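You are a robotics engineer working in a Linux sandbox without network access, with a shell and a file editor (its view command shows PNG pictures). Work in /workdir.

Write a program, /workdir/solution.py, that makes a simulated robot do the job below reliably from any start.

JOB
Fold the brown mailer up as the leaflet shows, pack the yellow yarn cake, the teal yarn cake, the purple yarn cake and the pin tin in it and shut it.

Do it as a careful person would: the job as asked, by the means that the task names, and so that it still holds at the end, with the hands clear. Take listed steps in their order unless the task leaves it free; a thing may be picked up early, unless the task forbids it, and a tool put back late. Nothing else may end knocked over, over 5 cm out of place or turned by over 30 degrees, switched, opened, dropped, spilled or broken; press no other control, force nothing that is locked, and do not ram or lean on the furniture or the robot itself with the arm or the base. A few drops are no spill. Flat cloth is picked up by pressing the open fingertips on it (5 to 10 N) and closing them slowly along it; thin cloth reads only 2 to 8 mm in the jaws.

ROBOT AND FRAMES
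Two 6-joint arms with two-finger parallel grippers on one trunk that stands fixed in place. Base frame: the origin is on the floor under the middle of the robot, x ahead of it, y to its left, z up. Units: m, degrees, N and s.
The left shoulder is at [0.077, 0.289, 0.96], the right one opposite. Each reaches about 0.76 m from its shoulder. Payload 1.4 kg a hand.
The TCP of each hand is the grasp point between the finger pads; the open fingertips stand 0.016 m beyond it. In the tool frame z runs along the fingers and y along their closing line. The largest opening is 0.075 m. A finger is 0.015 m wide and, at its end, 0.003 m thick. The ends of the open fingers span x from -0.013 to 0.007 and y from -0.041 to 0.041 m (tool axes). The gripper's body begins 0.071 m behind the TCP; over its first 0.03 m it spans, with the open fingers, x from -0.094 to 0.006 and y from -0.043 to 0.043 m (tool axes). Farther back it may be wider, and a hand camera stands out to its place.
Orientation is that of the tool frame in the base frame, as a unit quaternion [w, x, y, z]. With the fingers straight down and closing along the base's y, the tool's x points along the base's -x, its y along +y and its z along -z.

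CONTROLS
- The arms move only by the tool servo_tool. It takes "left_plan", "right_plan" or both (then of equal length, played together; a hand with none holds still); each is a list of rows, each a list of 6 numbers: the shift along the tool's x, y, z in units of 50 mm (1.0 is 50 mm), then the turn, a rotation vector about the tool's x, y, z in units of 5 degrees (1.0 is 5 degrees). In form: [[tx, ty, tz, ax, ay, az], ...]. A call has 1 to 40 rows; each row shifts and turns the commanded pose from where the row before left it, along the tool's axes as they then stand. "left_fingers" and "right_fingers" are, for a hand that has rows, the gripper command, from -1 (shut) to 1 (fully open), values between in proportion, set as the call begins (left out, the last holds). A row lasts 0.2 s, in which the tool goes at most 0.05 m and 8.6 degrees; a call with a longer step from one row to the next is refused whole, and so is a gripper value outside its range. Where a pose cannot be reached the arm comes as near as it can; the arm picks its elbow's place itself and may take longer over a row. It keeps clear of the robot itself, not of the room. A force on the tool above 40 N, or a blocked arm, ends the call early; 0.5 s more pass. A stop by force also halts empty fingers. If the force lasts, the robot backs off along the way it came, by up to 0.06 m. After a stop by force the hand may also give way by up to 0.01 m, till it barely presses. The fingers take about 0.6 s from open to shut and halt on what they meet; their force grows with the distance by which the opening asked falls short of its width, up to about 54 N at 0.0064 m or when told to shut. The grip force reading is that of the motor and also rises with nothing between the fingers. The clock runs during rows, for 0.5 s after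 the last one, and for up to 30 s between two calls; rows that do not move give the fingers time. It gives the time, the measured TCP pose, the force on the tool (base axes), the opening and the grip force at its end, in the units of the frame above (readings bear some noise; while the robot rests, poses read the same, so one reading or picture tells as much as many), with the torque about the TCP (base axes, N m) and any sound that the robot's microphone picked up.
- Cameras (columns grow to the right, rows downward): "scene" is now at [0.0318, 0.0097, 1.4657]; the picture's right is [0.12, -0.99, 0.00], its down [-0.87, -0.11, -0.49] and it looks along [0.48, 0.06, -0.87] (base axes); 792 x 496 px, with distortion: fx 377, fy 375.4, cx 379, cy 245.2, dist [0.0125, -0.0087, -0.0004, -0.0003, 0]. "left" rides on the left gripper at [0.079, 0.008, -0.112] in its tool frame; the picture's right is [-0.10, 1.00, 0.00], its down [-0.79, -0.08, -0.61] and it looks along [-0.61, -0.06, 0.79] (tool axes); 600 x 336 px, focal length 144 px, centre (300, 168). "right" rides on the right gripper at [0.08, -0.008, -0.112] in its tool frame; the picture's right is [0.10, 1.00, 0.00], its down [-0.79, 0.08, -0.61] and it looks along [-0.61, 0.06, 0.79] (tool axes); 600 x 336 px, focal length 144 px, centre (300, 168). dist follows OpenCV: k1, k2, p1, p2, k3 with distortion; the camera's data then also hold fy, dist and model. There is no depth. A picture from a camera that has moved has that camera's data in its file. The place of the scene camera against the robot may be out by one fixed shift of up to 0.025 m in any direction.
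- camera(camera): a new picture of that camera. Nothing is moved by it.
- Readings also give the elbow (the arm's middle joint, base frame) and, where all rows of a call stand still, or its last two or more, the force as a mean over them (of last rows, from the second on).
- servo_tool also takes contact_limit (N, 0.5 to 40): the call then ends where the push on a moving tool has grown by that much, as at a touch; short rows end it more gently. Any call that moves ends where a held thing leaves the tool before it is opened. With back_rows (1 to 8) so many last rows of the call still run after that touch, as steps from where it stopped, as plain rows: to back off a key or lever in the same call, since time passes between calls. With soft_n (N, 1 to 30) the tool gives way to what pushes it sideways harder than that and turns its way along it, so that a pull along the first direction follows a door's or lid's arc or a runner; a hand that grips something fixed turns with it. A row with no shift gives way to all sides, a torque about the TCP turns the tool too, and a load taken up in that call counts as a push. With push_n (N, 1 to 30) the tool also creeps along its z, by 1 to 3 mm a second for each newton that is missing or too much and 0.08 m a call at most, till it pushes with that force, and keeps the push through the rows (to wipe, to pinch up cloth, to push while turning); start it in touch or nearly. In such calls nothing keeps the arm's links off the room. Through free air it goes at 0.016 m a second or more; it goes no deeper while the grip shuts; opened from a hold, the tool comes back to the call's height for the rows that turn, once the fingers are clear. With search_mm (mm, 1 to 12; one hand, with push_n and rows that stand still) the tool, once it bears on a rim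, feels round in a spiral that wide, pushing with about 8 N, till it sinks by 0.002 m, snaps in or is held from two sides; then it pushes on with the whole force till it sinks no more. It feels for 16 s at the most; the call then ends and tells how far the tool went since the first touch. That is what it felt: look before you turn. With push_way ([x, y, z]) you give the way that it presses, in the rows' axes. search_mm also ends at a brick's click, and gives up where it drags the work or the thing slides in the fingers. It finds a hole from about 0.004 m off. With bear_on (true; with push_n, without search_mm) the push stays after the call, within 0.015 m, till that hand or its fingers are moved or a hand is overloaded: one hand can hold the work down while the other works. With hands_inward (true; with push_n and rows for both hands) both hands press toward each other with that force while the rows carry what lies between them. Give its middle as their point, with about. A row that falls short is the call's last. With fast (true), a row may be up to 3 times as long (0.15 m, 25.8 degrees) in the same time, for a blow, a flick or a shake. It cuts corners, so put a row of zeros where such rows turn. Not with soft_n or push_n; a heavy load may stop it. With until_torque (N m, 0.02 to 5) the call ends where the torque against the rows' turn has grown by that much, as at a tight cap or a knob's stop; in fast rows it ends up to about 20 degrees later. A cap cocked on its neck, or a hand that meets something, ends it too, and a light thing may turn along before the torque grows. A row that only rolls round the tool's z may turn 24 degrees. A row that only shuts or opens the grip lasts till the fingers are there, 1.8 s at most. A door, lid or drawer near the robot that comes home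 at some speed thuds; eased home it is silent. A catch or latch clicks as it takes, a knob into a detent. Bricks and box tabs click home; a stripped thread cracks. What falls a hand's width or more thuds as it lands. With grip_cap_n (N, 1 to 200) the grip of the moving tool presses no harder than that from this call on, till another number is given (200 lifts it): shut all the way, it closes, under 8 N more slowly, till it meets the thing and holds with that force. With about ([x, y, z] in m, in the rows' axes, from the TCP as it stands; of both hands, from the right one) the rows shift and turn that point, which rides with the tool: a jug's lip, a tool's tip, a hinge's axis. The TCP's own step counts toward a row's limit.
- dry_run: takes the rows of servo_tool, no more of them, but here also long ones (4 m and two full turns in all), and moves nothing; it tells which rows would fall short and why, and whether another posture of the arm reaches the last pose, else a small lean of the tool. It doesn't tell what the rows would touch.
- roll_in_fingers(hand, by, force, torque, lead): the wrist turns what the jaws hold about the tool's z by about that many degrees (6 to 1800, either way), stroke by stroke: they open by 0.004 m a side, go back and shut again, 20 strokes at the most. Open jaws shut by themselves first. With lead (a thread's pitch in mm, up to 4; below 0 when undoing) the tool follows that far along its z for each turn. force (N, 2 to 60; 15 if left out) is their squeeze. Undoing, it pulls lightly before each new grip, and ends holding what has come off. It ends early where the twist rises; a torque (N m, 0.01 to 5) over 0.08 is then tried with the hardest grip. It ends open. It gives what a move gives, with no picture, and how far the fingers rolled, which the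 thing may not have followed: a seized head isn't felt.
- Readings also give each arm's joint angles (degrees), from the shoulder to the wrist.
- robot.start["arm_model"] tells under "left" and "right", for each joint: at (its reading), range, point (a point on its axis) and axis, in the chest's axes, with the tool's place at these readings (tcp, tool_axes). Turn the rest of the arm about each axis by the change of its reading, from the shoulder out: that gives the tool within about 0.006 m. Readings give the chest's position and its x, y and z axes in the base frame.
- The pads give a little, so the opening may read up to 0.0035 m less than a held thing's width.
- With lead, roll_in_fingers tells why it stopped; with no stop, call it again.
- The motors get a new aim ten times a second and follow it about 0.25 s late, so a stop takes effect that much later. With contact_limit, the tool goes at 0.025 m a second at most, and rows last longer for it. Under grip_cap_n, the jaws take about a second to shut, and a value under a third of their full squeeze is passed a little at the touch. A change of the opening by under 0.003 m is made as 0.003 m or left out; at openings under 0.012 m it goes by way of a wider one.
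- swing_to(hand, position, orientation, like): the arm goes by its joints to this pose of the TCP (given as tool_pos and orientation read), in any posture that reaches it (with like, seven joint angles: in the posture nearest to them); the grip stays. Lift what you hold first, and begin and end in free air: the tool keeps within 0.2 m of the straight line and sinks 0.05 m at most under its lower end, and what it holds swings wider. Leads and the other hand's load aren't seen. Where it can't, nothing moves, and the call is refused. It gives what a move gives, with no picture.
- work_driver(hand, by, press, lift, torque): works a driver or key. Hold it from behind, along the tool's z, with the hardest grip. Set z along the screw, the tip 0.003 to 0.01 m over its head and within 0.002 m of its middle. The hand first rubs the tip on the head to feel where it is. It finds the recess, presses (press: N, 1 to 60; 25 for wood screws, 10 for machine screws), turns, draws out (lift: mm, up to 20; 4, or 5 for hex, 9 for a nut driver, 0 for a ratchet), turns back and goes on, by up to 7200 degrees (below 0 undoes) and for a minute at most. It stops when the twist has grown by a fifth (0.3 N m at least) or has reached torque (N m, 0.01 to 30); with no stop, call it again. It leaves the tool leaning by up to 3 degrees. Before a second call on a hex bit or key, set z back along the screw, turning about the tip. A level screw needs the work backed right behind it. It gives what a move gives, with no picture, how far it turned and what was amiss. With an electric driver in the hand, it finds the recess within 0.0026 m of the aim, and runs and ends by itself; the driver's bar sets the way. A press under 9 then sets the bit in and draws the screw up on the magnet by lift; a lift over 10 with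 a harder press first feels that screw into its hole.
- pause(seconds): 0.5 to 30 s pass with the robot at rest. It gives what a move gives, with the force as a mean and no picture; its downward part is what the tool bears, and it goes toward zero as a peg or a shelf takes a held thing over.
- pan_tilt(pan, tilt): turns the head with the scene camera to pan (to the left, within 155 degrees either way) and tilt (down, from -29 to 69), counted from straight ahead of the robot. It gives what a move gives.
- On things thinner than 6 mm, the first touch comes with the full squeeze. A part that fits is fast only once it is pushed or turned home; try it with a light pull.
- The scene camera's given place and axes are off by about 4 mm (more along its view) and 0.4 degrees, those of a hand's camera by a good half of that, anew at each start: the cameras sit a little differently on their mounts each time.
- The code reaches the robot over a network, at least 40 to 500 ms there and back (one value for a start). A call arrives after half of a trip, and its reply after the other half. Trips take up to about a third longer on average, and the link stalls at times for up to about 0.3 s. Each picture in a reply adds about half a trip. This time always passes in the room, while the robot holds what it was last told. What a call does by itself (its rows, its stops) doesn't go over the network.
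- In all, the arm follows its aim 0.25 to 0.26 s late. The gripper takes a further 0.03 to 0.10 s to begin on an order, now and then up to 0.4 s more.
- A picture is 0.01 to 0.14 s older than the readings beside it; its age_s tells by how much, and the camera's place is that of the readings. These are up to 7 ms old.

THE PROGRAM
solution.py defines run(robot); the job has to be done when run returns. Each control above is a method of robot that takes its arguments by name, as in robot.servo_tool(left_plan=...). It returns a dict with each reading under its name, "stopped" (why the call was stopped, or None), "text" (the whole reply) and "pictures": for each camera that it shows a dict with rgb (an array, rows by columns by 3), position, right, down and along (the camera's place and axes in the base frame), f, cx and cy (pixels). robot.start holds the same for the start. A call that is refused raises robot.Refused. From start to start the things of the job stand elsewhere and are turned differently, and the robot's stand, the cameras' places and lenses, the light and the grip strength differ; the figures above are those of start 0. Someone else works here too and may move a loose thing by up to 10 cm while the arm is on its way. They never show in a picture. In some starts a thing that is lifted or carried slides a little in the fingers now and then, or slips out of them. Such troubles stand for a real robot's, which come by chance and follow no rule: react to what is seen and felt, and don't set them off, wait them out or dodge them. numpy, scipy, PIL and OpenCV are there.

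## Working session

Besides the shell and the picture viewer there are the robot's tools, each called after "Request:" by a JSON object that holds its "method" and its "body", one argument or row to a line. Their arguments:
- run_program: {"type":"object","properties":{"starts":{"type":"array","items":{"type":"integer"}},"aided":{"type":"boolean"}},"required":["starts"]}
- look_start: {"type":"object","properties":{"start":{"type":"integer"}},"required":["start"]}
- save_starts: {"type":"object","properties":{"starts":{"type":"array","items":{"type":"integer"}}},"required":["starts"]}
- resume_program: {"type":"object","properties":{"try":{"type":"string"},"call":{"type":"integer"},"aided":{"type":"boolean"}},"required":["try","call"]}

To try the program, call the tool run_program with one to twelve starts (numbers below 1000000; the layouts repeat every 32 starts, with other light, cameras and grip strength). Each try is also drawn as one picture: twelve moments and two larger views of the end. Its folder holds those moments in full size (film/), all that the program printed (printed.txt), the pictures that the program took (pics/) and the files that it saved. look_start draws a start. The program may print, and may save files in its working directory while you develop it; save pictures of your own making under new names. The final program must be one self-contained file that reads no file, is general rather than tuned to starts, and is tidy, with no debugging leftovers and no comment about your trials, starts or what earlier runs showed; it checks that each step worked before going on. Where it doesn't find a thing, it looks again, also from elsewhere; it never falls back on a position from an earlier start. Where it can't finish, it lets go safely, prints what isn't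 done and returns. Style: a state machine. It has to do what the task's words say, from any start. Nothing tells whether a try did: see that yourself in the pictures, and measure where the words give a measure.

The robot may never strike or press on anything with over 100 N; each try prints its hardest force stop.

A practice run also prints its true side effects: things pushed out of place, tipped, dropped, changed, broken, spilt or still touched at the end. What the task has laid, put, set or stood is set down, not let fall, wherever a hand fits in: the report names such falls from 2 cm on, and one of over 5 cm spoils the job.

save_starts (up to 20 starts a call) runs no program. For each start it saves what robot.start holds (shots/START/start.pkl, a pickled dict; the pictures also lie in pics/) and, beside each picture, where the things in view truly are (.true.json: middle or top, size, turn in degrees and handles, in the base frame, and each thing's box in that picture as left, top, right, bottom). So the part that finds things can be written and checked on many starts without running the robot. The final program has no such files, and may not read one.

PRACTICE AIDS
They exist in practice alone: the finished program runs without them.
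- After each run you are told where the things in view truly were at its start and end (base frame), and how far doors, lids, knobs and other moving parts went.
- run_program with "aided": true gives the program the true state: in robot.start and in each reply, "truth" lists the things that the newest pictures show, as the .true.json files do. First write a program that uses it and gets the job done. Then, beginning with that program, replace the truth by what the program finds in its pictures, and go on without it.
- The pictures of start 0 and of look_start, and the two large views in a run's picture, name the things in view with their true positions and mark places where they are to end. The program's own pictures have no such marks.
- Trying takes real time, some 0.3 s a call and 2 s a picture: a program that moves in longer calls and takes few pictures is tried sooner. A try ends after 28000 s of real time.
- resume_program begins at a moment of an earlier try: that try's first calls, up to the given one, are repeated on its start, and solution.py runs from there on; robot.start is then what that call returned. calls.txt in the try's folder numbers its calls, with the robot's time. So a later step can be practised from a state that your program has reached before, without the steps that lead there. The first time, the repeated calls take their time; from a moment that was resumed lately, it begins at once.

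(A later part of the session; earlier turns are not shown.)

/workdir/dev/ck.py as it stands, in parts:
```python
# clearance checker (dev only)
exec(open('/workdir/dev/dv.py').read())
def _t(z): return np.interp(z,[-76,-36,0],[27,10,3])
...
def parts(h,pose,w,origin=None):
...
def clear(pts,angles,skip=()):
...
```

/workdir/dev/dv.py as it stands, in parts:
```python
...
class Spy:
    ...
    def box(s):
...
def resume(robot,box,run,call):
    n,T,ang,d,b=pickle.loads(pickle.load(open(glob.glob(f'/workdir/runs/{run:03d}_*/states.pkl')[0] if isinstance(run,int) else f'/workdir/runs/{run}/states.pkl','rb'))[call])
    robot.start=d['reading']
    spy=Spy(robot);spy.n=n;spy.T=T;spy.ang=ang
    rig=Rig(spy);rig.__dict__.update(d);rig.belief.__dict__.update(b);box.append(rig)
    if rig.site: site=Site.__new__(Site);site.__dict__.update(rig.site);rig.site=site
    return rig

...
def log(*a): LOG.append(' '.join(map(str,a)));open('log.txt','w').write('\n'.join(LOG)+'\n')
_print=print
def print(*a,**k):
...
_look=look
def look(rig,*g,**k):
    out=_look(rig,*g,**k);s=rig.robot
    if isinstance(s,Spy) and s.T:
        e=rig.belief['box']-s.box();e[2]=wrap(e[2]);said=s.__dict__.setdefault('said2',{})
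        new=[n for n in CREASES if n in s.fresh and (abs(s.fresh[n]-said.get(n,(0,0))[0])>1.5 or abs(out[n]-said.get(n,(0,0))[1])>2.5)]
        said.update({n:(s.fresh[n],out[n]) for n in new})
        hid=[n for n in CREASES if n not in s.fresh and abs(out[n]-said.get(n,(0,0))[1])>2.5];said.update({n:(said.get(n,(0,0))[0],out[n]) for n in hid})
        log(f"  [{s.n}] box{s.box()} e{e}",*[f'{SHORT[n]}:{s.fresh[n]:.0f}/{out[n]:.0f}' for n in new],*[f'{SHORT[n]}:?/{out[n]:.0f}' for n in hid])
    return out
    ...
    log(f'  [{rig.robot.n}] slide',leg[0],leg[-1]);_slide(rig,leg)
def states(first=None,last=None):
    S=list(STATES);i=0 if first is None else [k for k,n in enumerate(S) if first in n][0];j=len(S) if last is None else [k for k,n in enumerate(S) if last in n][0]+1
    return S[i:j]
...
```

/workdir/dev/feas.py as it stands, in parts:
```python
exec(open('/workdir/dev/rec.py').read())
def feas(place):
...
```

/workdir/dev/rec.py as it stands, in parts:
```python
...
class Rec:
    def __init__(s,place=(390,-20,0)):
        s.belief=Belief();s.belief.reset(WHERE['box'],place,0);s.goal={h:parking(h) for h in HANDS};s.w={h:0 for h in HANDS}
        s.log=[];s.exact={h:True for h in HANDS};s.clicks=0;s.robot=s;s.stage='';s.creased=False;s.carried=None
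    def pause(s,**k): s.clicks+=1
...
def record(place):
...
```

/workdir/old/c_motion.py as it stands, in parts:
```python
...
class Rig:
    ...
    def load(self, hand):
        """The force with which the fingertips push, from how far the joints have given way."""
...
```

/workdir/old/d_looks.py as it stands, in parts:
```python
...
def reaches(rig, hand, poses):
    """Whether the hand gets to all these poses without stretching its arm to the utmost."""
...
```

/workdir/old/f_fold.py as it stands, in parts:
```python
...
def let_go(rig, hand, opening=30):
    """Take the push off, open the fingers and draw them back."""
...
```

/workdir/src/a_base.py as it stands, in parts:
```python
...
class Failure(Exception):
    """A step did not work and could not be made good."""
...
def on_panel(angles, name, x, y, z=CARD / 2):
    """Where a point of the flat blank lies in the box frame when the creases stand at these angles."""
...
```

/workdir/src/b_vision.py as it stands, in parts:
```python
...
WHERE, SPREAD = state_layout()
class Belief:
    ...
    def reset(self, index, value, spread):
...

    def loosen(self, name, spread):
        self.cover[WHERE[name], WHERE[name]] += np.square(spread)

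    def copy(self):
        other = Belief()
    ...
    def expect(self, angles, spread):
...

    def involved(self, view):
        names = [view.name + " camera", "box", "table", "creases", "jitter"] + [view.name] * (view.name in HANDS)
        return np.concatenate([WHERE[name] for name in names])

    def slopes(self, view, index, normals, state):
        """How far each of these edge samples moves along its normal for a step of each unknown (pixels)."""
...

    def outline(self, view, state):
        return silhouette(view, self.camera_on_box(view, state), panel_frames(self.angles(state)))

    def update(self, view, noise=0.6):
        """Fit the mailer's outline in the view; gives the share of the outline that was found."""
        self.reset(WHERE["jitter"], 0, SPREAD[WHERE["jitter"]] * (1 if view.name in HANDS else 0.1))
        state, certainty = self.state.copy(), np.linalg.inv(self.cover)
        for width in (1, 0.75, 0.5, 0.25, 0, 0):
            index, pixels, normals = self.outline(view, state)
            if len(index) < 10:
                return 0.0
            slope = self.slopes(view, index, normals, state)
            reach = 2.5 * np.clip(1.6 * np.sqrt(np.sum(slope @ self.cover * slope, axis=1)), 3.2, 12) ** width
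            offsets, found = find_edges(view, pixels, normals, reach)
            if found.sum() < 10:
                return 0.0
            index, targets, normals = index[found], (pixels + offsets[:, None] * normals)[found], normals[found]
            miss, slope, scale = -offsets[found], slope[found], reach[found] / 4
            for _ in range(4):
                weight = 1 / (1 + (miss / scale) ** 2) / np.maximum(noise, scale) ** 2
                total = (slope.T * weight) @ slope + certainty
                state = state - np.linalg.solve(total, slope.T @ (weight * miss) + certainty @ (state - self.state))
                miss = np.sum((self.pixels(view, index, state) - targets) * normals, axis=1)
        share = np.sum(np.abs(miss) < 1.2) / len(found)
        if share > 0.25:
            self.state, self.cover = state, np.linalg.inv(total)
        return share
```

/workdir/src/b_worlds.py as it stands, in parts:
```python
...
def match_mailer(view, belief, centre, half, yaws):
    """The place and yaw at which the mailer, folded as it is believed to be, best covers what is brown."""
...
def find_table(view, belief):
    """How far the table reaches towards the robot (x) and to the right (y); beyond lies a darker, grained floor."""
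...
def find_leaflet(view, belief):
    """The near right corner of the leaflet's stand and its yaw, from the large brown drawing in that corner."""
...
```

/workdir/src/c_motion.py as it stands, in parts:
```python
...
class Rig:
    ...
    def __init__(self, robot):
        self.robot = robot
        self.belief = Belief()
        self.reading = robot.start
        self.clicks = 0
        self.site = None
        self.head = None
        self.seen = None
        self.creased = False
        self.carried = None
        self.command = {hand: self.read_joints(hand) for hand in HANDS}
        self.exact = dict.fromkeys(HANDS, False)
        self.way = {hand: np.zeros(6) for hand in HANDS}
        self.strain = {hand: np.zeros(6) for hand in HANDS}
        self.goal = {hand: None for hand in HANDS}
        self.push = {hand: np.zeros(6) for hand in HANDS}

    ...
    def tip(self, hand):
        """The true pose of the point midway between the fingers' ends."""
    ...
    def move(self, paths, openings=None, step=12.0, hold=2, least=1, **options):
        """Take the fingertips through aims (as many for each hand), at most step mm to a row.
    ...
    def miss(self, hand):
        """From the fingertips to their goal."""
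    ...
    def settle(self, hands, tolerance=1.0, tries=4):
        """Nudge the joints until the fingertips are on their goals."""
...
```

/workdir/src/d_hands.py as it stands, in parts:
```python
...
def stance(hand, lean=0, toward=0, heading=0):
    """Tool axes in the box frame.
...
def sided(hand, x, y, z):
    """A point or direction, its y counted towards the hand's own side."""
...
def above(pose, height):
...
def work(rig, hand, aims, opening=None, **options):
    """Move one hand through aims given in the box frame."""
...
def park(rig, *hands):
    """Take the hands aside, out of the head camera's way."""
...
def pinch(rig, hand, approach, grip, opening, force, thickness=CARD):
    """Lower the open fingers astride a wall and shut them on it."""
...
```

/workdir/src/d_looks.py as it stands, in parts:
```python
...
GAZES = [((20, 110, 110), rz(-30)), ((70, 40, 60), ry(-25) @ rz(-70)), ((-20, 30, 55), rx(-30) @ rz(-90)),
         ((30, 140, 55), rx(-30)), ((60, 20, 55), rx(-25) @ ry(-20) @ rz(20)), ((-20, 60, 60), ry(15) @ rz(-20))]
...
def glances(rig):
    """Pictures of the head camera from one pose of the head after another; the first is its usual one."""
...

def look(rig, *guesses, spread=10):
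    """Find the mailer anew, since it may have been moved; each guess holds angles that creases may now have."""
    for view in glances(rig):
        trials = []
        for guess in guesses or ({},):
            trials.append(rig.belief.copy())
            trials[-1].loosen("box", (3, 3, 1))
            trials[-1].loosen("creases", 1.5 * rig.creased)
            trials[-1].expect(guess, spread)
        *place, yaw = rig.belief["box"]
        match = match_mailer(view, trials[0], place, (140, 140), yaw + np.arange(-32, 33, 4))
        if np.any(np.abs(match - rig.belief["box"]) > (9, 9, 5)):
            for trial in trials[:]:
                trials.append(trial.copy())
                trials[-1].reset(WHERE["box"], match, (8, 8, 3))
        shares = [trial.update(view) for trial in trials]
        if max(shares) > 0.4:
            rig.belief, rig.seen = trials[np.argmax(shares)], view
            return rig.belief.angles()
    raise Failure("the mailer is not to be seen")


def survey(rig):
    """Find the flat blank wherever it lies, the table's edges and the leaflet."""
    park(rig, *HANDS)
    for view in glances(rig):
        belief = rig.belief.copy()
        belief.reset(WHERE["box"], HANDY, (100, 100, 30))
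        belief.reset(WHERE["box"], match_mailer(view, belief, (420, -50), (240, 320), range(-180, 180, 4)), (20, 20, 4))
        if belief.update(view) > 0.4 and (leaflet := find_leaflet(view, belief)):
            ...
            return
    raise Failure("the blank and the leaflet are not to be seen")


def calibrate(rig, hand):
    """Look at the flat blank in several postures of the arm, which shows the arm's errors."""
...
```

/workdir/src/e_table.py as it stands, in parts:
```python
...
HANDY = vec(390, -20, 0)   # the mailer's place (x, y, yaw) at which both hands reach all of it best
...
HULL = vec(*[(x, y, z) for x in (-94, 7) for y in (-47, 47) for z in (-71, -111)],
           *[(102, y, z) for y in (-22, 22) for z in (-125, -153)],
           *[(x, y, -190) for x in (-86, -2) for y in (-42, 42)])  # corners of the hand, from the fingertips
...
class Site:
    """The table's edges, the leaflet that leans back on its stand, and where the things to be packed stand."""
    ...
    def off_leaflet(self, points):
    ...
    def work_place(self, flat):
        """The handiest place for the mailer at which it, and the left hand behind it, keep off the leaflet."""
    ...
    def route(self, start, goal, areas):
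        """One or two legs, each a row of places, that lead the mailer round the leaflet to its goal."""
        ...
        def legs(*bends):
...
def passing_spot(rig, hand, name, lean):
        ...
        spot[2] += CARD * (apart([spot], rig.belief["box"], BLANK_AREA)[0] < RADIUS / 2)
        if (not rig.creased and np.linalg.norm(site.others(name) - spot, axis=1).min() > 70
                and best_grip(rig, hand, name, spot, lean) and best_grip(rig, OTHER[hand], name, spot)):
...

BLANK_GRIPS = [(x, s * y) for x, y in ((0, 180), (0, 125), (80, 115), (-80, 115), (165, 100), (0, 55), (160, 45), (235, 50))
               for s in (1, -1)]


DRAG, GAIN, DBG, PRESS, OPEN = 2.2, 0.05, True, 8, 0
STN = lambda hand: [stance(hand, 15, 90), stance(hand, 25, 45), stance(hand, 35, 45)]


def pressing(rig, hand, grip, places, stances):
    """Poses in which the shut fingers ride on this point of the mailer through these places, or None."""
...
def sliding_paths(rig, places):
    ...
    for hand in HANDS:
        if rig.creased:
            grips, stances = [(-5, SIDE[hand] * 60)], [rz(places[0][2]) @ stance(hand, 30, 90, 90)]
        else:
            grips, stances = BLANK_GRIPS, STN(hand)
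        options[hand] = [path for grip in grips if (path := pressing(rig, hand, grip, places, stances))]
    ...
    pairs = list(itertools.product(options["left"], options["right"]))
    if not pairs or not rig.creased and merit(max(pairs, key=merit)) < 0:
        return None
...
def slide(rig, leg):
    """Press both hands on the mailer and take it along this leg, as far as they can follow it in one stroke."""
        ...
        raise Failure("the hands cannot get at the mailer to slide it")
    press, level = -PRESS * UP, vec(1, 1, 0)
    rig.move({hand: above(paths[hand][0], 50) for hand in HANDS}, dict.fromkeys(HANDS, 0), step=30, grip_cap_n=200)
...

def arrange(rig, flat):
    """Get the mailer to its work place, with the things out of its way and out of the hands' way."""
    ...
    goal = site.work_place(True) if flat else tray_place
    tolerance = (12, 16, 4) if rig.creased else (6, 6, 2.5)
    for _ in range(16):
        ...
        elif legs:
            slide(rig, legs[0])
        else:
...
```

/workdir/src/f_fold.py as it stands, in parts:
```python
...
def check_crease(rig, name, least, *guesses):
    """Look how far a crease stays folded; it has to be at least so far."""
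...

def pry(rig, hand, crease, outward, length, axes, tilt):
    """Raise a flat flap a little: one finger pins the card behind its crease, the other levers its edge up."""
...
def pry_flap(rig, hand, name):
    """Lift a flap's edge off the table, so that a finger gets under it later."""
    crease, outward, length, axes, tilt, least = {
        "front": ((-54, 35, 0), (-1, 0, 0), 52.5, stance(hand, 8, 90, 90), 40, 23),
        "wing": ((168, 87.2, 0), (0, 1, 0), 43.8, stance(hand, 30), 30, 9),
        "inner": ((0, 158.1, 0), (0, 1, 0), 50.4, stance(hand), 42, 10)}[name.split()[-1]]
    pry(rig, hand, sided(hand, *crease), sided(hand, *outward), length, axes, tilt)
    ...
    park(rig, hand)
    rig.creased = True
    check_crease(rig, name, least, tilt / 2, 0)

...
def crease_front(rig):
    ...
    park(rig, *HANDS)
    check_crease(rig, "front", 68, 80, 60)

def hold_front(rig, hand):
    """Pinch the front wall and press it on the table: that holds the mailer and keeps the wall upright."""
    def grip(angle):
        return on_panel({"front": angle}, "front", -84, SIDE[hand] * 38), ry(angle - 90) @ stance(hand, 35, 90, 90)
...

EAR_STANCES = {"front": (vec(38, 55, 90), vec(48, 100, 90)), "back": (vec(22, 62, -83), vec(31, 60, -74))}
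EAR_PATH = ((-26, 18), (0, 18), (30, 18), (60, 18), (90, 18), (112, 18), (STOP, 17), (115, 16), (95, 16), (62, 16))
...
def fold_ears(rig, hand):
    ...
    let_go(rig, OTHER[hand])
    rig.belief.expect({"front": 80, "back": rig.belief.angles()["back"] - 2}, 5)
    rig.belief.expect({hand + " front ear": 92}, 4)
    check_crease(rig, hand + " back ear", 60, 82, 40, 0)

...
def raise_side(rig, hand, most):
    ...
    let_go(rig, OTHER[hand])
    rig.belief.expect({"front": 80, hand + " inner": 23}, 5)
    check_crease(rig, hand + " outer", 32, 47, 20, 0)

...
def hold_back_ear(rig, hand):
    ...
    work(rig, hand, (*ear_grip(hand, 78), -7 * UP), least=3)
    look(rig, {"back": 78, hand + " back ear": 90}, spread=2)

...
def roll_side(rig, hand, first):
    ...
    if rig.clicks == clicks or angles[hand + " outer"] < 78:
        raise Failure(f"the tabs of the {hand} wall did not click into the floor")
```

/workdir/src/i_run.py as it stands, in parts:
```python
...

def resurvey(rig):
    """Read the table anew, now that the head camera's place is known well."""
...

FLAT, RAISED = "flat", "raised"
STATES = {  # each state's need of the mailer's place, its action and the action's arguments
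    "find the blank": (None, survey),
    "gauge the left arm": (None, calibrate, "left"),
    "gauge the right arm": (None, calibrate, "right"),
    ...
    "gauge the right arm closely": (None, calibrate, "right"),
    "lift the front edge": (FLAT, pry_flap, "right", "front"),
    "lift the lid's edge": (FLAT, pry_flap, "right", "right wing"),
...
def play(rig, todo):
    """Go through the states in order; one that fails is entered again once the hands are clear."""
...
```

```bash
cd /workdir; python3 - <<'E'
def sub(f,a,b,n=1):
    s=open(f).read();assert s.count(a)>=1,(f,a);assert n==0 or s.count(a)==n,(f,a,s.count(a));open(f,'w').write(s.replace(a,b))
def between(f,a,b,new):
    s=open(f).read();i=s.index(a);j=s.index(b,i) if b else len(s);open(f,'w').write(s[:i]+new+s[j:])
import inspect
open('dev/ed.py','w').write('''def sub(f,a,b,n=1):
    f='/workdir/src/'+f if '/' not in f else f
    s=open(f).read();assert s.count(a)>=1,(f,a);assert n==0 or s.count(a)==n,(f,a,s.count(a));open(f,'w').write(s.replace(a,b))
def between(f,a,b,new):
    f='/workdir/src/'+f if '/' not in f else f
    s=open(f).read();i=s.index(a);j=s.index(b,i) if b else len(s);open(f,'w').write(s[:i]+new+s[j:])
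''')
E
cat > /tmp/e.py <<'E'
exec(open('/workdir/dev/ed.py').read())
f='b_vision.py'
sub(f,'''    def loosen(self, name, spread):
        self.cover[WHERE[name], WHERE[name]] += np.square(spread)

''','')
between(f,'    def involved(self, view):','    def outline(self','''    def slopes(self, view, index, normals, state, unknowns):
        """How far each of these edge samples moves along its normal for a step of each unknown (pixels)."""
        pixels, slope = self.pixels(view, index, state), np.zeros((len(index), len(state)))
        for i in np.concatenate([WHERE[name] for name in unknowns]):
            moved = self.pixels(view, index, state + 0.01 * np.eye(len(state))[i]) - pixels
            slope[:, i] = np.sum(moved * normals, axis=1) / 0.01
        return slope

''')
sub(f,'''    def update(self, view, noise=0.6):
        """Fit the mailer's outline in the view; gives the share of the outline that was found."""
''','''    def update(self, view, gauge=True, noise=0.6):
        """Fit the mailer's outline in the view, and with gauge the camera too; gives the share that was found."""
        unknowns = ["box", "creases", "jitter"] + gauge * ["table", view.name + " camera", *{view.name} & set(HANDS)]
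''')
sub(f,'self.slopes(view, index, normals, state)','self.slopes(view, index, normals, state, unknowns)')
f='c_motion.py'
sub(f,'        self.creased = False\n','        self.shape = {}\n')
f='d_looks.py'
between(f,'def look(rig','def survey','''def look(rig, *guesses, spread=10):
    """Find the mailer anew, since it may have been moved; each guess holds angles that creases may now have."""
    for view in glances(rig):
        trials = []
        for guess in guesses or ({},):
            trials.append(rig.belief.copy())
            trials[-1].reset(WHERE["box"], rig.belief["box"], (3, 3, 1))
            trials[-1].expect({**dict.fromkeys(CREASES, 0), **rig.shape}, 3 if rig.shape else 0.01)
            trials[-1].expect(guess, spread)
        *place, yaw = rig.belief["box"]
        match = match_mailer(view, trials[0], place, (140, 140), yaw + np.arange(-32, 33, 4))
        if np.any(np.abs(match - rig.belief["box"]) > (9, 9, 5)):
            for trial in trials[:]:
                trials.append(trial.copy())
                trials[-1].reset(WHERE["box"], match, (8, 8, 3))
        shares = [trial.update(view, gauge=False) for trial in trials]
        if max(shares) > 0.4:
            rig.belief, rig.seen = trials[np.argmax(shares)], view
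            angles = rig.belief.angles()
            rig.shape.update({name: angles[name] for guess in guesses for name in guess})
            return angles
    raise Failure("the mailer is not to be seen")


''')
between(f,'def calibrate(rig, hand)',None,'''def gaze_poses(rig, hand):
    """Poses over the flat blank that bend the arm in many ways, within its reach and clear of the leaflet."""
    origin, frame = rig.belief.box()
    anchor, mirror = origin + frame @ vec(50, 0, 0) - vec(50, 0, 0), np.diag([1.0, SIDE[hand], 1.0])
    anchor[0] = np.clip(anchor[0], 330, 400)
    for _ in range(20):
        poses = [(anchor + mirror @ place, mirror @ axes @ mirror @ DOWN) for place, axes in GAZES]
        if min(rig.site.off_leaflet(place + HULL @ axes.T).min() for place, axes in poses) < 25:
            anchor[0] -= 12
        elif reaches(rig, hand, poses):
            return poses
        else:
            anchor += sided(hand, -3, 15, 0)
    raise Failure(f"the {hand} hand has no room to look at the blank")


def calibrate(rig):
    """Look at the flat blank with all three cameras, which shows the arms' and the cameras' errors."""
    look(rig)
    belief = rig.belief.copy()
    belief.reset(WHERE["box"], belief["box"], (25, 25, 3))
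    belief.update(rig.seen)
    for hand in HANDS:
        fitted = 0
        for pose in gaze_poses(rig, hand):
            rig.move({hand: pose}, {hand: 0}, step=30, hold=3)
            trial = belief.copy()
            if trial.update(rig.view(hand)) > 0.45:
                belief, fitted = trial, fitted + 1
        park(rig, hand)
        if fitted < 4:
            raise Failure(f"the {hand} hand's camera did not make out the blank")
    before, rig.belief = rig.belief, belief
    try:
        place = belief["box"]
        look(rig)
        if np.any(np.abs(rig.belief["box"] - place) > (4, 4, 1.5)):
            raise Failure("the blank was moved while the arms were gauged")
    except Failure:
        rig.belief = before
        raise
    leaflet = find_leaflet(rig.seen, rig.belief)
    if leaflet is not None:
        rig.site = Site(rig.belief["table"][0], find_table(rig.seen, rig.belief), leaflet)
''')
f='e_table.py'
sub(f,'not rig.creased and np.linalg','not rig.shape and np.linalg')
between(f,'DRAG, GAIN, DBG','def pressing','\n')
sub(f,'for s in (1, -1)]\n\n\n\ndef pressing','for s in (1, -1)]\n\n\ndef pressing')
sub(f,'''        if rig.creased:
            grips''','''        if rig.shape:
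            grips''')
sub(f,'STN(hand)','[stance(hand, 15, 90), stance(hand, 25, 45), stance(hand, 35, 45)]')
sub(f,'not rig.creased and merit','not rig.shape and merit')
between(f,'    press, level = ','def arrange','''    press, level = -8 * UP, vec(1, 1, 0)
    rig.move({hand: above(paths[hand][0], 50) for hand in HANDS}, dict.fromkeys(HANDS, 0), step=30, grip_cap_n=200)
    rig.move({hand: [above(paths[hand][0], 1), (*paths[hand][0], press)] for hand in HANDS}, step=10, least=3, hold=1)
    landed, pull = {hand: rig.miss(hand) * level for hand in HANDS}, dict.fromkeys(HANDS, 0)
    for i in range(1, len(places)):
        aims = {}
        for hand in HANDS:
            way = paths[hand][i][0] - paths[hand][i - 1][0]
            way /= max(np.linalg.norm(way), 2)
            aims[hand] = paths[hand][i][0] + GIVE * way, paths[hand][i][1], press + DRAG * way + pull[hand]
        rig.move(aims, step=10, least=3, hold=1)
        pull = {hand: np.clip(pull[hand] + (rig.miss(hand) * level - landed[hand]) / 20, -2, 2) for hand in HANDS}
    rig.move({hand: [rig.tip(hand), above(rig.tip(hand), 70)] for hand in HANDS}, step=20, least=2, hold=0)
    park(rig, *HANDS)
    rig.belief.reset(WHERE["box"], places[-1], 1)


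def front_grip(hand, angle):
    """The pose in which the fingers pinch the raised front wall."""
    return on_panel({"front": angle}, "front", -84, SIDE[hand] * 38), ry(angle - 90) @ stance(hand, 35, 90, 90)


def tow(rig, leg):
    """Pinch the raised front wall and lead the mailer along this leg."""
    for hand in HANDS[::1 if leg[0][1] > HANDY[1] else -1]:
        place, axes = grip = front_grip(hand, rig.belief.angles()["front"])
        path = [(vec(x, y, rig.site.table) + rz(yaw) @ place, rz(yaw) @ axes) for x, y, yaw in leg]
        if reaches(rig, hand, [above(path[0], 55), *path[::4]]):
            break
    else:
        raise Failure("the hands cannot get at the mailer to move it")
    pinch(rig, hand, above(grip, 55), grip, 28, 20)
    rig.move({hand: path[1:]}, step=10)
    rig.settle([hand], 1.5, 3)
    let_go(rig, hand)
    rig.belief.reset(WHERE["box"], leg[-1], 1)


''')
sub(f,"BLANK_GRIPS = [","DRAG, GIVE = 2.3, 5  # the force (N) that slides the pressed card, and how far the fingers move before it does\nBLANK_GRIPS = [")
sub(f,'tolerance = (12, 16, 4) if rig.creased else (6, 6, 2.5)','tolerance = (10, 18, 5) if rig.shape else (7, 9, 3)')
sub(f,'            slide(rig, legs[0])','            (tow if rig.shape.get("front", 0) > 45 else slide)(rig, legs[0])')
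f='f_fold.py'
sub(f,'    rig.creased = True\n','')
sub(f,'check_crease(rig, "front", 68, 80, 60)','check_crease(rig, "front", 62, 80, 55)\n    rig.shape["front"] = 76  # seen edge-on from the head, it shows no more than that it has passed the check')
between(f,'    def grip(angle):','EAR_STANCES','''    grip = front_grip(hand, rig.belief.angles()["front"])
    pinch(rig, hand, above(grip, 55), grip, 28, 20)
    work(rig, hand, (*front_grip(hand, 87), -8 * UP), least=3)
    look_held(rig, {"front": 87})


''')
sub(f,'''    rig.belief.expect({"front": 80, "back": rig.belief.angles()["back"] - 2}, 5)
    rig.belief.expect({hand + " front ear": 92}, 4)
''','''    rig.shape.update({"back": min(rig.shape["back"], 72), hand + " front ear": 90})
''')
sub(f,'''    rig.belief.expect({"front": 80, hand + " inner": 23}, 5)
''','''    rig.shape[hand + " inner"] = 20
''')
sub(f,'look(rig, {"back": 78, hand + " back ear": 90}, spread=2)','look_held(rig, {"back": 78, hand + " back ear": 90})')
sub(f,'''        raise Failure(f"the tabs of the {hand} wall did not click into the floor")
''','''        raise Failure(f"the tabs of the {hand} wall did not click into the floor")
    rig.shape.update(square, front=89, back=89)
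''')
sub(f,'def pry(rig, hand','''def look_held(rig, held):
    """Find the mailer while a hand holds these creases at these angles; they spring back afterwards."""
    shape = dict(rig.shape)
    look(rig, held, spread=2)
    rig.shape = shape


def pry(rig, hand''')
f='i_run.py'
between(f,'def resurvey','FLAT, RAISED','')
between(f,'    "gauge the left arm"','    "lift the front edge"','''    "gauge the arms": (None, calibrate),
    "gauge the arms at the work place": (FLAT, calibrate),
''')
f='/workdir/dev/dv.py'
sub(f,"    if rig.site: site=Site","    if 'shape' not in d: rig.shape={n:a for n,a in rig.belief.angles().items() if a>10}\n    if rig.site: site=Site")
sub(f,"def states(first","_tow=tow\ndef tow(rig,leg):\n    log(f'  [{rig.robot.n}] tow',leg[0],leg[-1]);_tow(rig,leg)\ndef states(first")
sub('/workdir/dev/rec.py','s.creased=False','s.shape={"back":72}')
E
python3 /tmp/e.py; grep -n "creased\|loosen" src/*.py; python3 dev/feas.py 350,-130,0 350,-20,0 400,-130,0 370,-80,0 | sed 's/\[fold_ears.*//'; cat > /tmp/wp.py <<'E'
exec(open('/workdir/dev/surv.py').read())
L=pickle.load(open('/workdir/dev/layouts.pkl','rb'))
_print(type(L), L[0] if 0 in L else list(L.items())[0])
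E
python3 /tmp/wp.py
```

```text
(350, -130, 0) [pry_flap left inner l: miss7 q4:0] [raise_back l: pl-0] [raise_back r: q4:0] [swing_front r: miss8 q3:0 pl-30] [crease_front r: miss5 q3:0 pl-9] 
(350, -20, 0) [raise_back l: pl1] [raise_back r: q4:0] [swing_front r: miss2 q3:0 pl-30] [crease_front r: pl-11] 
(400, -130, 0) [pry_flap front r: q4:1] [pry_flap left inner l: miss10 q4:0] [raise_back r: miss4 q3:0] [swing_front r: miss1 q3:0] 
(370, -80, 0) [pry_flap left inner l: miss4 q4:0] [swing_front r: miss5 q3:0 pl-11] [crease_front r: q3:3 pl3] 
<class 'dict'> (array([440., -56.,  -3.]), {'pin tin': array([512., 217., 720.]), 'purple yarn cake': array([432., 370., 720.]), 'yellow yarn cake': array([ 592., -327.,  720.]), 'teal yarn cake': array([ 400., -329.,  720.])}, (array([602.2, 132.2, 720. ]), np.float64(-3.5)), (np.float64(324.0), np.float64(-396.0)), '/workdir/runs/089_start32/pics/006_scene.png')
```

```bash
cd /workdir; cat > dev/t9.py <<'E'
exec(open('/workdir/dev/surv.py').read())
L=pickle.load(open('/workdir/dev/layouts.pkl','rb'))
for k,(pl,it,lf,ed,pic) in sorted(L.items()):
    s=Site(720,ed,lf);print(k,np.round(pl),'flat',s.work_place(True)[:2],'tray',s.work_place(False)[:2],'edges',np.round(ed),'leaf',np.round(lf[0][:2]),round(lf[1]))
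E
python3 dev/t9.py
```

```text
0 [440. -56.  -3.] flat [390. -20.] tray [390. -20.] edges [ 324. -396.] leaf [602. 132.] -4
1 [ 445. -104.   -3.] flat [390. -20.] tray [390. -20.] edges [ 276. -446.] leaf [607.  99.] -2
2 [289. -13. -10.] flat [390. -20.] tray [390. -20.] edges [ 200. -346.] leaf [538. 228.] 7
3 [320. 105.   4.] flat [390. -20.] tray [390. -20.] edges [ 228. -296.] leaf [566. 238.] 6
4 [390. -33. -18.] flat [390. -20.] tray [390. -20.] edges [ 274. -446.] leaf [609. 114.] 0
5 [305.   3.   7.] flat [390. -20.] tray [390. -20.] edges [ 206. -346.] leaf [546. 185.] 16
6 [ 436. -224.   95.] flat [390. -75.] tray [390. -20.] edges [ 226. -498.] leaf [555.  70.] 0
7 [476. -74.   0.] flat [390. -20.] tray [390. -20.] edges [ 278. -396.] leaf [637. 186.] 4
8 [ 488. -113.  116.] flat [390. -20.] tray [390. -20.] edges [ 274. -396.] leaf [546. 178.] -10
9 [499.   0. 104.] flat [390. -20.] tray [390. -20.] edges [ 272. -346.] leaf [634. 216.] -2
10 [461. -19. -16.] flat [390. -20.] tray [390. -20.] edges [ 274. -398.] leaf [595. 178.] -6
11 [385. -40. -49.] flat [375. -25.] tray [390. -20.] edges [ 222. -446.] leaf [595.  73.] 6
12 [384. -15.  12.] flat [390. -20.] tray [390. -20.] edges [ 278 -396] leaf [642. 130.] 9
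13 [434. -90. -90.] flat [ 390. -105.] tray [390. -20.] edges [ 198. -496.] leaf [533.  42.] 0
14 [375.  47. -16.] flat [390. -20.] tray [390. -20.] edges [ 202. -346.] leaf [482. 181.] -4
15 [414. -38.  13.] flat [390. -20.] tray [390. -20.] edges [ 278. -396.] leaf [619. 137.] 16
16 [334.  -5.   3.] flat [390. -20.] tray [390. -20.] edges [ 200. -394.] leaf [539. 160.] 6
17 [338. -87. -15.] flat [390. -20.] tray [390. -20.] edges [ 226. -446.] leaf [538. 137.] -2
18 [301. -89. -10.] flat [390. -20.] tray [390. -20.] edges [ 206. -396.] leaf [521. 142.] 0
19 [ 516. -100. -115.] flat [390. -20.] tray [390. -20.] edges [ 274. -448.] leaf [641. 148.] 0
20 [325.  73.  -1.] flat [390. -20.] tray [390. -20.] edges [ 200. -346.] leaf [543. 175.] 8
21 [ 438. -264.   75.] flat [355. -20.] tray [390. -20.] edges [ 276. -496.] leaf [653. -21.] 17
22 [ 409. -106.   19.] flat [390. -60.] tray [390. -20.] edges [ 224. -446.] leaf [549.  86.] -4
23 [ 349. -102.   -6.] flat [390. -55.] tray [390. -20.] edges [ 228. -496.] leaf [510. 106.] -12
24 [396. -44.  25.] flat [390. -20.] tray [390. -20.] edges [ 276. -446.] leaf [628.  85.] 2
25 [364. -82. 135.] flat [390. -20.] tray [390. -20.] edges [ 202. -346.] leaf [525. 179.] 8
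26 [439. -34.  -5.] flat [390. -20.] tray [390. -20.] edges [ 276. -396.] leaf [551. 199.] -2
27 [ 338. -255.   86.] flat [390. -55.] tray [380. -20.] edges [ 200. -446.] leaf [489. 103.] -2
28 [336.   4.  10.] flat [390. -20.] tray [390. -20.] edges [ 224. -396.] leaf [587. 188.] 0
29 [406. -74.   8.] flat [390. -25.] tray [390. -20.] edges [ 226. -446.] leaf [571. 121.] -2
30 [464.  81. -65.] flat [390. -20.] tray [390. -20.] edges [ 274. -298.] leaf [636. 235.] 16
31 [481. 110. -37.] flat [395. -20.] tray [392. -20.] edges [ 326. -296.] leaf [655. 219.] -2
```

```bash
cd /workdir; cat > /tmp/e.py <<'E'
exec(open('/workdir/dev/ed.py').read())
f='f_fold.py'
sub(f,'''    crease, outward, length, axes, tilt, least = {''','''    lean = np.interp(SIDE[hand] * rig.belief["box"][1], (-100, -30), (20, 0))
    crease, outward, length, axes, tilt, least = {''')
sub(f,'50.4, stance(hand), 42','50.4, stance(hand, lean), 42')
E
python3 /tmp/e.py; python3 dev/feas.py 390,-105,0 390,-55,0  | sed 's/\[swing.*//'
cat > solution.py <<'E'
exec(open('/workdir/dev/dv.py').read())
@dev
def run(robot,box):
    rig=resume(robot,box,92,391)
    rig.shape={'front':76,'back':70,'left outer':46,'left inner':20,'right inner':16,'right wing':16,**{f'{h} {w} ear':a for h in HANDS for w,a in(('front',88),('back',83))}}
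    look(rig)
    tow(rig,rig.site.route(rig.belief['box'].copy(),vec(410,10,-10),TRAY_AREA)[0])
    play(rig,states('raise the right'))
E
```

```text
(390, -105, 0) [pry_flap front r: q4:2] [raise_back r: miss1 q4:0] 
(390, -55, 0) [pry_flap front r: q4:0] [pry_flap left inner l: q4:2] 
```

Request:
{"method": "resume_program", "body": {
  "try": "092_start12",
  "call": 391,
  "aided": true
}}

```text
start 12: the program ran to its end; ended at 1415 s after 205 calls; force stops 0; side effects: none; picture: runs/095_start12/film.png
truly, at the start (base frame, m): brown mailer middle [0.384, -0.015, 0.721], turned -78.0 degrees; yellow yarn cake middle [0.503, -0.303, 0.734], turned 29.0 degrees; brown mailer inside top [0.388, -0.015, 0.723], turned -78.0 degrees; teal yarn cake middle [0.309, -0.266, 0.734], turned -35.0 degrees; purple yarn cake middle [0.41, 0.251, 0.734], turned -152.0 degrees; pin tin middle [0.492, 0.182, 0.73], turned 15.0 degrees; brown mailer right front ear middle [0.33, -0.147, 0.721], turned to -0.0 degrees (shut 90.0, open 0.0); brown mailer right wall top middle [0.415, -0.167, 0.721], turned to 0.0 degrees (shut 90.0, open 0.0); brown mailer right inner wall middle [0.421, -0.196, 0.721], turned to 0.0 degrees (shut 90.0, open 0.0); brown mailer right outer wall middle [0.409, -0.138, 0.721], turned to -0.0 degrees (shut 90.0, open 0.0); brown mailer right back ear middle [0.485, -0.116, 0.721], turned to 0.0 degrees (shut 90.0, open 0.0); brown mailer front wall middle [0.305, -0.031, 0.721], turned to 0.0 degrees (shut 90.0, open 0.0); brown mailer back wall middle [0.463, 0.001, 0.721], turned to -0.0 degrees (shut 90.0, open 0.0); brown mailer right lid wing middle [0.562, -0.087, 0.721], turned to 0.0 degrees (shut 90.0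, open 0.0); brown mailer lid middle [0.54, 0.016, 0.721], turned to -0.0 degrees (shut 90.0, open 0.0); brown mailer left front ear middle [0.283, 0.085, 0.721], turned to -0.0 degrees (shut 90.0, open 0.0)
truly, at the end (base frame, m): brown mailer middle [0.386, -0.018, 0.721], turned -89.0 degrees; yellow yarn cake middle [0.532, -0.361, 0.734], turned 29.0 degrees; brown mailer inside top [0.39, -0.018, 0.723], turned -89.0 degrees; teal yarn cake middle [0.599, -0.357, 0.734], turned -50.0 degrees; purple yarn cake middle [0.405, 0.353, 0.734], turned -151.0 degrees; pin tin middle [0.543, 0.232, 0.73], turned 15.0 degrees; brown mailer right lid wing middle [0.438, -0.124, 0.828], turned to 10.5 degrees (shut 90.0, open 0.0); brown mailer left inner wall middle [0.385, 0.121, 0.795], turned to 12.2 degrees (shut 90.0, open 0.0); brown mailer right wall top middle [0.387, -0.114, 0.775], turned to 78.4 degrees (shut 90.0, open 0.0); brown mailer right front ear middle [0.356, -0.114, 0.747], turned to 89.5 degrees (shut 90.0, open 0.0); brown mailer right outer wall middle [0.387, -0.117, 0.748], turned to 89.6 degrees (shut 90.0, open 0.0); brown mailer left wall top middle [0.385, 0.115, 0.766], turned to 16.2 degrees (shut 90.0, open 0.0); brown mailer right inner wall middle [0.387, -0.11, 0.75], turned to 100.6 degrees (shut 90.0, open 0.0); brown mailer right back ear middle [0.417, -0.113, 0.747], turned to 89.5 degrees (shut 90.0, open 0.0); brown mailer left lid wing middle [0.439, 0.088, 0.828], turned to 0.0 degrees (shut 90.0, open 0.0); brown mailer left outer wall middle [0.385, 0.097, 0.742], turned to 51.0 degrees (shut 90.0, open 0.0)
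truly, parts that move: brown mailer right front ear turns from 90 (shut) to 0 (open) degrees: -0 at the start, -31.9 to 155.2 on the way, 89.5 at the end; brown mailer right wall top turns from 90 (shut) to 0 (open) degrees: 0 at the start, 0 to 80.3 on the way, 78.4 at the end; brown mailer right inner wall turns from 90 (shut) to 0 (open) degrees: 0 at the start, -0.1 to 121.7 on the way, 100.6 at the end; brown mailer right outer wall turns from 90 (shut) to 0 (open) degrees: -0 at the start, -0.1 to 90.5 on the way, 89.6 at the end; brown mailer right back ear turns from 90 (shut) to 0 (open) degrees: 0 at the start, -6.7 to 143.5 on the way, 89.5 at the end; brown mailer front wall turns from 90 (shut) to 0 (open) degrees: 0 at the start, 0 to 147.7 on the way, 89 at the end; brown mailer back wall turns from 90 (shut) to 0 (open) degrees: -0 at the start, -0 to 137.9 on the way, 89.8 at the end; brown mailer right lid wing turns from 90 (shut) to 0 (open) degrees: 0 at the start, 0 to 39.5 on the way, 10.5 at the end
Could not roll the left wall over: the tabs of the left wall did not click into the floor
Could not roll the left wall over: the tabs of the left wall did not click into the floor
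Could not roll the left wall over: the tabs of the left wall did not click into the floor
Could not roll the left wall over: the right hand did not get hold of the card
Not done: roll the left wall over; pack the first thing; pack the second thing; pack the third thing; pack the fourth thing; fold the left wing; fold the right wing; fold the tuck flap; shut the lid
END call 596
```

```bash
cd /workdir; cat runs/095_start12/log.txt | cut -c1-200
```

```text
  [392] box[393. -19.   4.] e[-0.  -1.4 -0. ] Lo:46/46 Lr:5/0 Li:18/21 Ri:18/16 Rfe:86/88 Rbe:84/86 Rw:18/19 front:?/77 back:?/68 lid:?/3 Lfe:?/88 Lbe:?/83
  [392] tow [393.  -20.4   4. ] [410.  10. -10.]
  [405] box[410.  12. -10.] e[-0.8 -0.6 -0.1] Lfe:89/88 Ro:0/3 Lbe:?/85
  [405] tow [409.2  11.4 -10.1] [390. -20.   0.]
  [416] box[389. -22.   0.] e[-0.3 -1.6  0. ]
[416] t1004 >> raise the right wall
  [423] box[391. -21.   1.] e[-0.4 -2.  -0.4] front:87/87 back:69/67 Lbe:84/83 Ro:?/-0
  [436] box[392. -23.   1.] e[ 0.4 -1.8 -0.5] Ro:50/50 Rr:2/1 Ri:20/21 Rfe:90/88 front:?/76 tuck:?/-3
  [437] box[392. -23.   1.] e[ 0.5 -1.9 -0.4]
[437] t1056 >> roll the right wall over
  [443] box[391. -24.   3.] e[ 0.2 -1.1 -0.7] back:80/78 Lbe:88/90
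   ![456] None ['heard: click, click']
  [463] box[381. -23.   4.] e[ 0.3 -1.5 -0.5] Lo:44/46 Ro:90/99 Rr:78/89 Ri:100/90 Rfe:90/97 Rbe:90/95 Rw:10/13 front:?/80 back:?/89 Lbe:?/84
  [464] box[381. -23.   4.] e[ 0.3 -1.5 -0.5]
[464] t1123 >> roll the left wall over
   ![465] None ["right hand out of reach, approached as far as the arm can: row 10 (row 10: the arm would meet the robot's body; short by 0.026 m and 4.0 degrees)"]
   ![466] None ["right hand out of reach, approached as far as the arm can: row 1 (row 1: the arm would meet the robot's body; short by 0.034 m and 4.0 degrees)"]
   ![467] None ["right hand out of reach, approached as far as the arm can: row 1 (row 1: the arm would meet the robot's body; short by 0.036 m and 0.0 degrees)"]
   ![468] None ["right hand out of reach, approached as far as the arm can: row 1 (row 1: the arm would meet the robot's body; short by 0.035 m and 0.0 degrees)"]
   ![469] None ["right hand out of reach, approached as far as the arm can: row 1 (row 1: the arm would meet the robot's body; short by 0.036 m and 0.0 degrees)"]
   ![470] None ["right hand out of reach, approached as far as the arm can: row 1 (row 1: the arm would meet the robot's body; short by 0.04 m and 4.0 degrees)"]
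   ![471] None ["right hand out of reach, approached as far as the arm can: row 1 (row 1: the arm would meet the robot's body; short by 0.041 m and 3.0 degrees)"]
  [472] box[381. -23.   4.] e[ 0.6 -1.4 -0.6] back:91/89
   ![480] None ["right hand out of reach, approached as far as the arm can: row 1 (row 1: the arm would meet the robot's body; short by 0.035 m and 1.0 degrees)"]
  [492] box[391. -44.   9.] e[ 0.3 -0.7 -0.8] Lr:16/31 Li:12/68 Rfe:90/94 Lo:?/31 Lbe:?/90
Could not roll the left wall over: the tabs of the left wall did not click into the floor
  [493] box[391. -44.   9.] e[ 0.4 -1.2 -0.5]
  [493] tow [391.4 -45.2   8.5] [390. -20.   0.]
  [503] box[385. -18.   1.] e[ 0.2 -1.  -0.7] Lo:51/22 Lr:16/26 Li:12/65 front:?/75
[503] t1213 >> roll the left wall over
   ![504] None ["right hand out of reach, approached as far as the arm can: row 10 (row 10: the arm would meet the robot's body; short by 0.023 m and 4.0 degrees)"]
   ![505] None ["right hand out of reach, approached as far as the arm can: row 1 (row 1: the arm would meet the robot's body; short by 0.033 m and 4.0 degrees)"]
   ![506] None ["right hand out of reach, approached as far as the arm can: row 1 (row 1: the arm would meet the robot's body; short by 0.035 m and 1.0 degrees)"]
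   ![507] None ["right hand out of reach, approached as far as the arm can: row 1 (row 1: the arm would meet the robot's body; short by 0.035 m and 0.0 degrees)"]
   ![508] None ["right hand out of reach, approached as far as the arm can: row 1 (row 1: the arm would meet the robot's body; short by 0.035 m and 0.0 degrees)"]
   ![509] None ["right hand out of reach, approached as far as the arm can: row 1 (row 1: the arm would meet the robot's body; short by 0.04 m and 4.0 degrees)"]
   ![510] None ["right hand out of reach, approached as far as the arm can: row 1 (row 1: the arm would meet the robot's body; short by 0.038 m and 3.0 degrees)"]
  [511] box[385. -18.   1.] e[ 0.6 -1.1 -0.9] front:89/75 Lo:?/34 Lr:?/32 Li:?/69
   ![519] None ["right hand out of reach, approached as far as the arm can: row 1 (row 1: the arm would meet the robot's body; short by 0.037 m and 2.0 degrees)"]
  [531] box[ 409. -128.    9.] e[-0.5 -1.1 -0. ] front:89/82 Lo:?/43 Li:?/64
Could not roll the left wall over: the tabs of the left wall did not click into the floor
  [532] box[ 409. -128.    9.] e[-0.5 -1.2 -0. ]
  [532] tow [ 408.5 -129.2    9. ] [390. -20.   0.]
  [542] box[387. -19.   1.] e[ 0.2 -2.  -0.2] front:?/78
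[542] t1302 >> roll the left wall over
   ![543] None ["right hand out of reach, approached as far as the arm can: row 10 (row 10: the arm would meet the robot's body; short by 0.026 m and 4.0 degrees)"]
   ![544] None ["right hand out of reach, approached as far as the arm can: row 1 (row 1: the arm would meet the robot's body; short by 0.03 m and 4.0 degrees)"]
   ![545] None ["right hand out of reach, approached as far as the arm can: row 1 (row 1: the arm would meet the robot's body; short by 0.035 m and 1.0 degrees)"]
   ![546] None ["right hand out of reach, approached as far as the arm can: row 1 (row 1: the arm would meet the robot's body; short by 0.034 m and 0.0 degrees)"]
   ![547] None ["right hand out of reach, approached as far as the arm can: row 1 (row 1: the arm would meet the robot's body; short by 0.035 m and 0.0 degrees)"]
   ![548] None ["right hand out of reach, approached as far as the arm can: row 1 (row 1: the arm would meet the robot's body; short by 0.039 m and 4.0 degrees)"]
   ![549] None ["right hand out of reach, approached as far as the arm can: row 1 (row 1: the arm would meet the robot's body; short by 0.039 m and 3.0 degrees)"]
  [550] box[387. -19.   1.] e[ 0.5 -1.9 -0.3]
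   ![558] None ["right hand out of reach, approached as far as the arm can: row 1 (row 1: the arm would meet the robot's body; short by 0.036 m and 2.0 degrees)"]
  [570] box[ 412. -128.   10.] e[-0.6 -1.1  0. ] front:89/81 Lr:?/37
Could not roll the left wall over: the tabs of the left wall did not click into the floor
  [571] box[ 412. -128.   10.] e[-0.6 -1.2  0.1]
  [571] tow [ 411.4 -129.2   10.1] [390. -20.   0.]
  [585] box[386. -18.   1.] e[-0.  -1.7 -0.7] front:?/77
[585] t1396 >> roll the left wall over
   ![586] None ["right hand out of reach, approached as far as the arm can: row 10 (row 10: the arm would meet the robot's body; short by 0.024 m and 4.0 degrees)"]
   ![587] None ["right hand out of reach, approached as far as the arm can: row 1 (row 1: the arm would meet the robot's body; short by 0.034 m and 4.0 degrees)"]
   ![588] None ["right hand out of reach, approached as far as the arm can: row 1 (row 1: the arm would meet the robot's body; short by 0.036 m and 1.0 degrees)"]
   ![589] None ["right hand out of reach, approached as far as the arm can: row 1 (row 1: the arm would meet the robot's body; short by 0.035 m and 0.0 degrees)"]
   ![590] None ["right hand out of reach, approached as far as the arm can: row 1 (row 1: the arm would meet the robot's body; short by 0.035 m and 0.0 degrees)"]
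   ![591] None ["right hand out of reach, approached as far as the arm can: row 1 (row 1: the arm would meet the robot's body; short by 0.04 m and 4.0 degrees)"]
Could not roll the left wall over: the right hand did not get hold of the card
Not done: roll the left wall over; pack the first thing; pack the second thing; pack the third thing; pack the fourth thing; fold the left wing; fold the right wing; fold the tuck flap; shut the lid
END call 596
```

```bash
cd /workdir; cat > dev/t10.py <<'E'
exec(open('/workdir/dev/rec.py').read())
from scipy.spatial import cKDTree
r=record((388,-22,0))
org=vec(388,-22,720)
def cloud(stage):
    L=[(p,w,a) for st,h,p,w,a,oth in r.log if st==stage and h=='left' and oth[0][2]<800]
    return cKDTree(np.concatenate([np.concatenate(list(parts('left',(p[0]-org,p[1]),w)[0].values())) for p,w,a in L[::3]]))
C={s:cloud(s) for s in('roll_side left','crease_tuck left','shut_lid left')}
SH={'roll_side left':[{**TRAY,'left outer':45,'left rim':0,'left inner':20,'right wing':15}],
 'crease_tuck left':[{**TRAY,'left wing':88,'right wing':88,'tuck':t} for t in(0,60,90,110)],
 'shut_lid left':[{**TRAY,'left wing':88,'right wing':88,'tuck':t,'lid':l} for l,t in((0,60),(8,90),(9,116))]}
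def show(tag,pose,skip):
    out=[]
    for s in C:
        pts,q,miss=parts('right',pose,8)
        c={}
        for a in SH[s]:
            for k,v in clear(pts,a,skip).items(): c[k]=min(c.get(k,99),v)
        k=min((k for k in c if k[1]!='plate'),key=c.get)
        out.append(f"{k[0]}/{k[1]}:{c[k]:.0f} gap{C[s].query(np.concatenate(list(pts.values())))[0].min():.0f}")
    print(tag,np.round(q),*[f'{k[0]}{c[k]:.0f}' for k in c if k[1]=='plate'],'|',' | '.join(out))
sk=('right outer','right rim','right inner','right front ear','right back ear')
for x,z,lean in((-13,40,57),(-13,40,45),(-25,40,45),(-25,40,38),(-33,40,35),(-33,40,30),(-38,40,25)):
    show(('side',x,z,lean),(sided('right',x,94.8,z),stance('right',lean)),sk)
for y,lean in((38,35),(55,35),(60,45),(65,45),(60,55)):
    show(('front',y,lean),(vec(-54,-y,34),stance('right',lean,90,90)),('front',))
E
python3 dev/t10.py
```

```text
('side', -13, 40, 57) [ 45.  29. 151. -48. 126.  28.] body75 cam9 wrist31 | fing/front:4 gap74 | fing/front:4 gap33 | fing/front:4 gap56
('side', -13, 40, 45) [ 40.  23. 143. -24. 117.  31.] body98 cam13 wrist78 | fing/front:13 gap60 | body/tuck:4 gap24 | fing/tuck:0 gap48
('side', -25, 40, 45) [ 42.  22. 145. -24. 118.  32.] body86 cam1 wrist73 | fing/front:4 gap64 | fing/front:4 gap25 | fing/tuck:3 gap51
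('side', -25, 40, 38) [ 39.  21. 140. -12. 113.  33.] body99 cam6 wrist98 | fing/front:7 gap56 | body/tuck:4 gap23 | body/tuck:0 gap47
('side', -33, 40, 35) [ 39.  21. 139.  -8. 111.  34.] body99 cam2 wrist99 | fing/front:3 gap55 | fing/front:3 gap23 | body/tuck:0 gap48
('side', -33, 40, 30) [ 37.  22. 134.  -0. 108.  33.] body99 cam8 wrist99 | fing/front:4 gap51 | fing/tuck:0 gap24 | fing/tuck:0 gap47
('side', -38, 40, 25) [ 36.  23. 130.   6. 104.  33.] body99 cam11 wrist99 | fing/front:2 gap50 | body/tuck:0 gap26 | fing/tuck:0 gap45
('front', 38, 35) [ 32.  27. 128.   4.  61. -53.] body99 cam99 wrist99 | fing/right inner:25 gap41 | body/tuck:14 gap2 | body/tuck:0 gap17
('front', 55, 35) [ 29.  26. 130.   5.  60. -55.] body99 cam99 wrist99 | fing/right inner:11 gap57 | fing/right inner:11 gap10 | body/tuck:0 gap26
('front', 60, 45) [ 24.  26. 135.  -4.  50. -58.] body99 cam99 wrist99 | fing/right inner:1 gap82 | fing/right inner:1 gap35 | body/tuck:1 gap47
('front', 65, 45) [ 23.  26. 135.  -3.  49. -59.] body99 cam99 wrist99 | fing/right rim:0 gap87 | fing/right rim:0 gap40 | fing/right rim:0 gap51
('front', 60, 55) [ 19.  30. 139. -13.  39. -59.] body99 cam99 wrist99 | fing/right outer:0 gap101 | fing/right outer:0 gap55 | fing/right outer:0 gap66
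```

```bash
cd /workdir; cat > /tmp/e.py <<'E'
exec(open('/workdir/dev/ed.py').read())
f='f_fold.py'
between(f,'    grip = sided(hand, -13, 94.8, 40)','    work(rig, hand, (*grip, -7','''    grip = sided(hand, -7, 94.8, 41), stance(hand, 57)
    pinch(rig, hand, (grip[0] + vec(-8, 0, 45), grip[1]), grip, 30, 15, 10)
''')
E
python3 /tmp/e.py; python3 dev/feas.py 400,-20,0 410,-20,0 420,-20,0 415,-40,5 415,0,-5 415,-40,-5 | sed 's/).*\[roll_side right[^]]*\]/)/'
```

```text
(400, -20, 0) [pry_flap front r: miss2 q4:0] [pry_flap left inner l: q4:0] [roll_side left r: pl-20] [crease_tuck left r: pl-20] [crease_tuck left l: miss1 q4:0] [shut_lid left r: pl-20] [shut_lid left l: q4:3]
(410, -20, 0) [pry_flap front r: miss3 q4:0] [pry_flap left inner l: miss1 q4:0] [roll_side left r: pl-13] [crease_tuck left r: pl-13] [crease_tuck left l: q4:0] [shut_lid left r: pl-13] [shut_lid left l: miss1 q3:0]
(420, -20, 0) [pry_flap front r: miss4 q4:0] [pry_flap left inner l: miss2 q4:0] [roll_side left r: pl-5] [crease_tuck left r: pl-5] [crease_tuck left l: q4:0] [shut_lid left r: pl-5] [shut_lid left l: miss2 q3:0]
(415, -40, 5) [pry_flap front r: miss4 q4:0] [pry_flap left inner l: miss2 q4:0] [raise_back r: miss3 q3:0] [roll_side left r: pl-1] [crease_tuck left r: pl-1] [crease_tuck left l: q4:1] [shut_lid left r: pl-1] [shut_lid left l: miss10 q3:0]
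(415, 0, -5) [pry_flap front r: miss3 q4:0] [pry_flap right wing r: q3:0] [pry_flap right inner r: q4:0] [pry_flap left inner l: q4:2] [roll_side left r: pl-16] [crease_tuck left r: pl-16] [crease_tuck left l: miss1 q4:0] [shut_lid left r: pl-16] [shut_lid left l: miss3 q4:0]
(415, -40, -5) [pry_flap front r: miss2 q4:0] [pry_flap left inner l: miss1 q4:0] [roll_side left r: pl-15] [crease_tuck left r: pl-15] [crease_tuck left l: q4:1] [shut_lid left r: pl-15] [shut_lid left l: miss5 q4:0]
```

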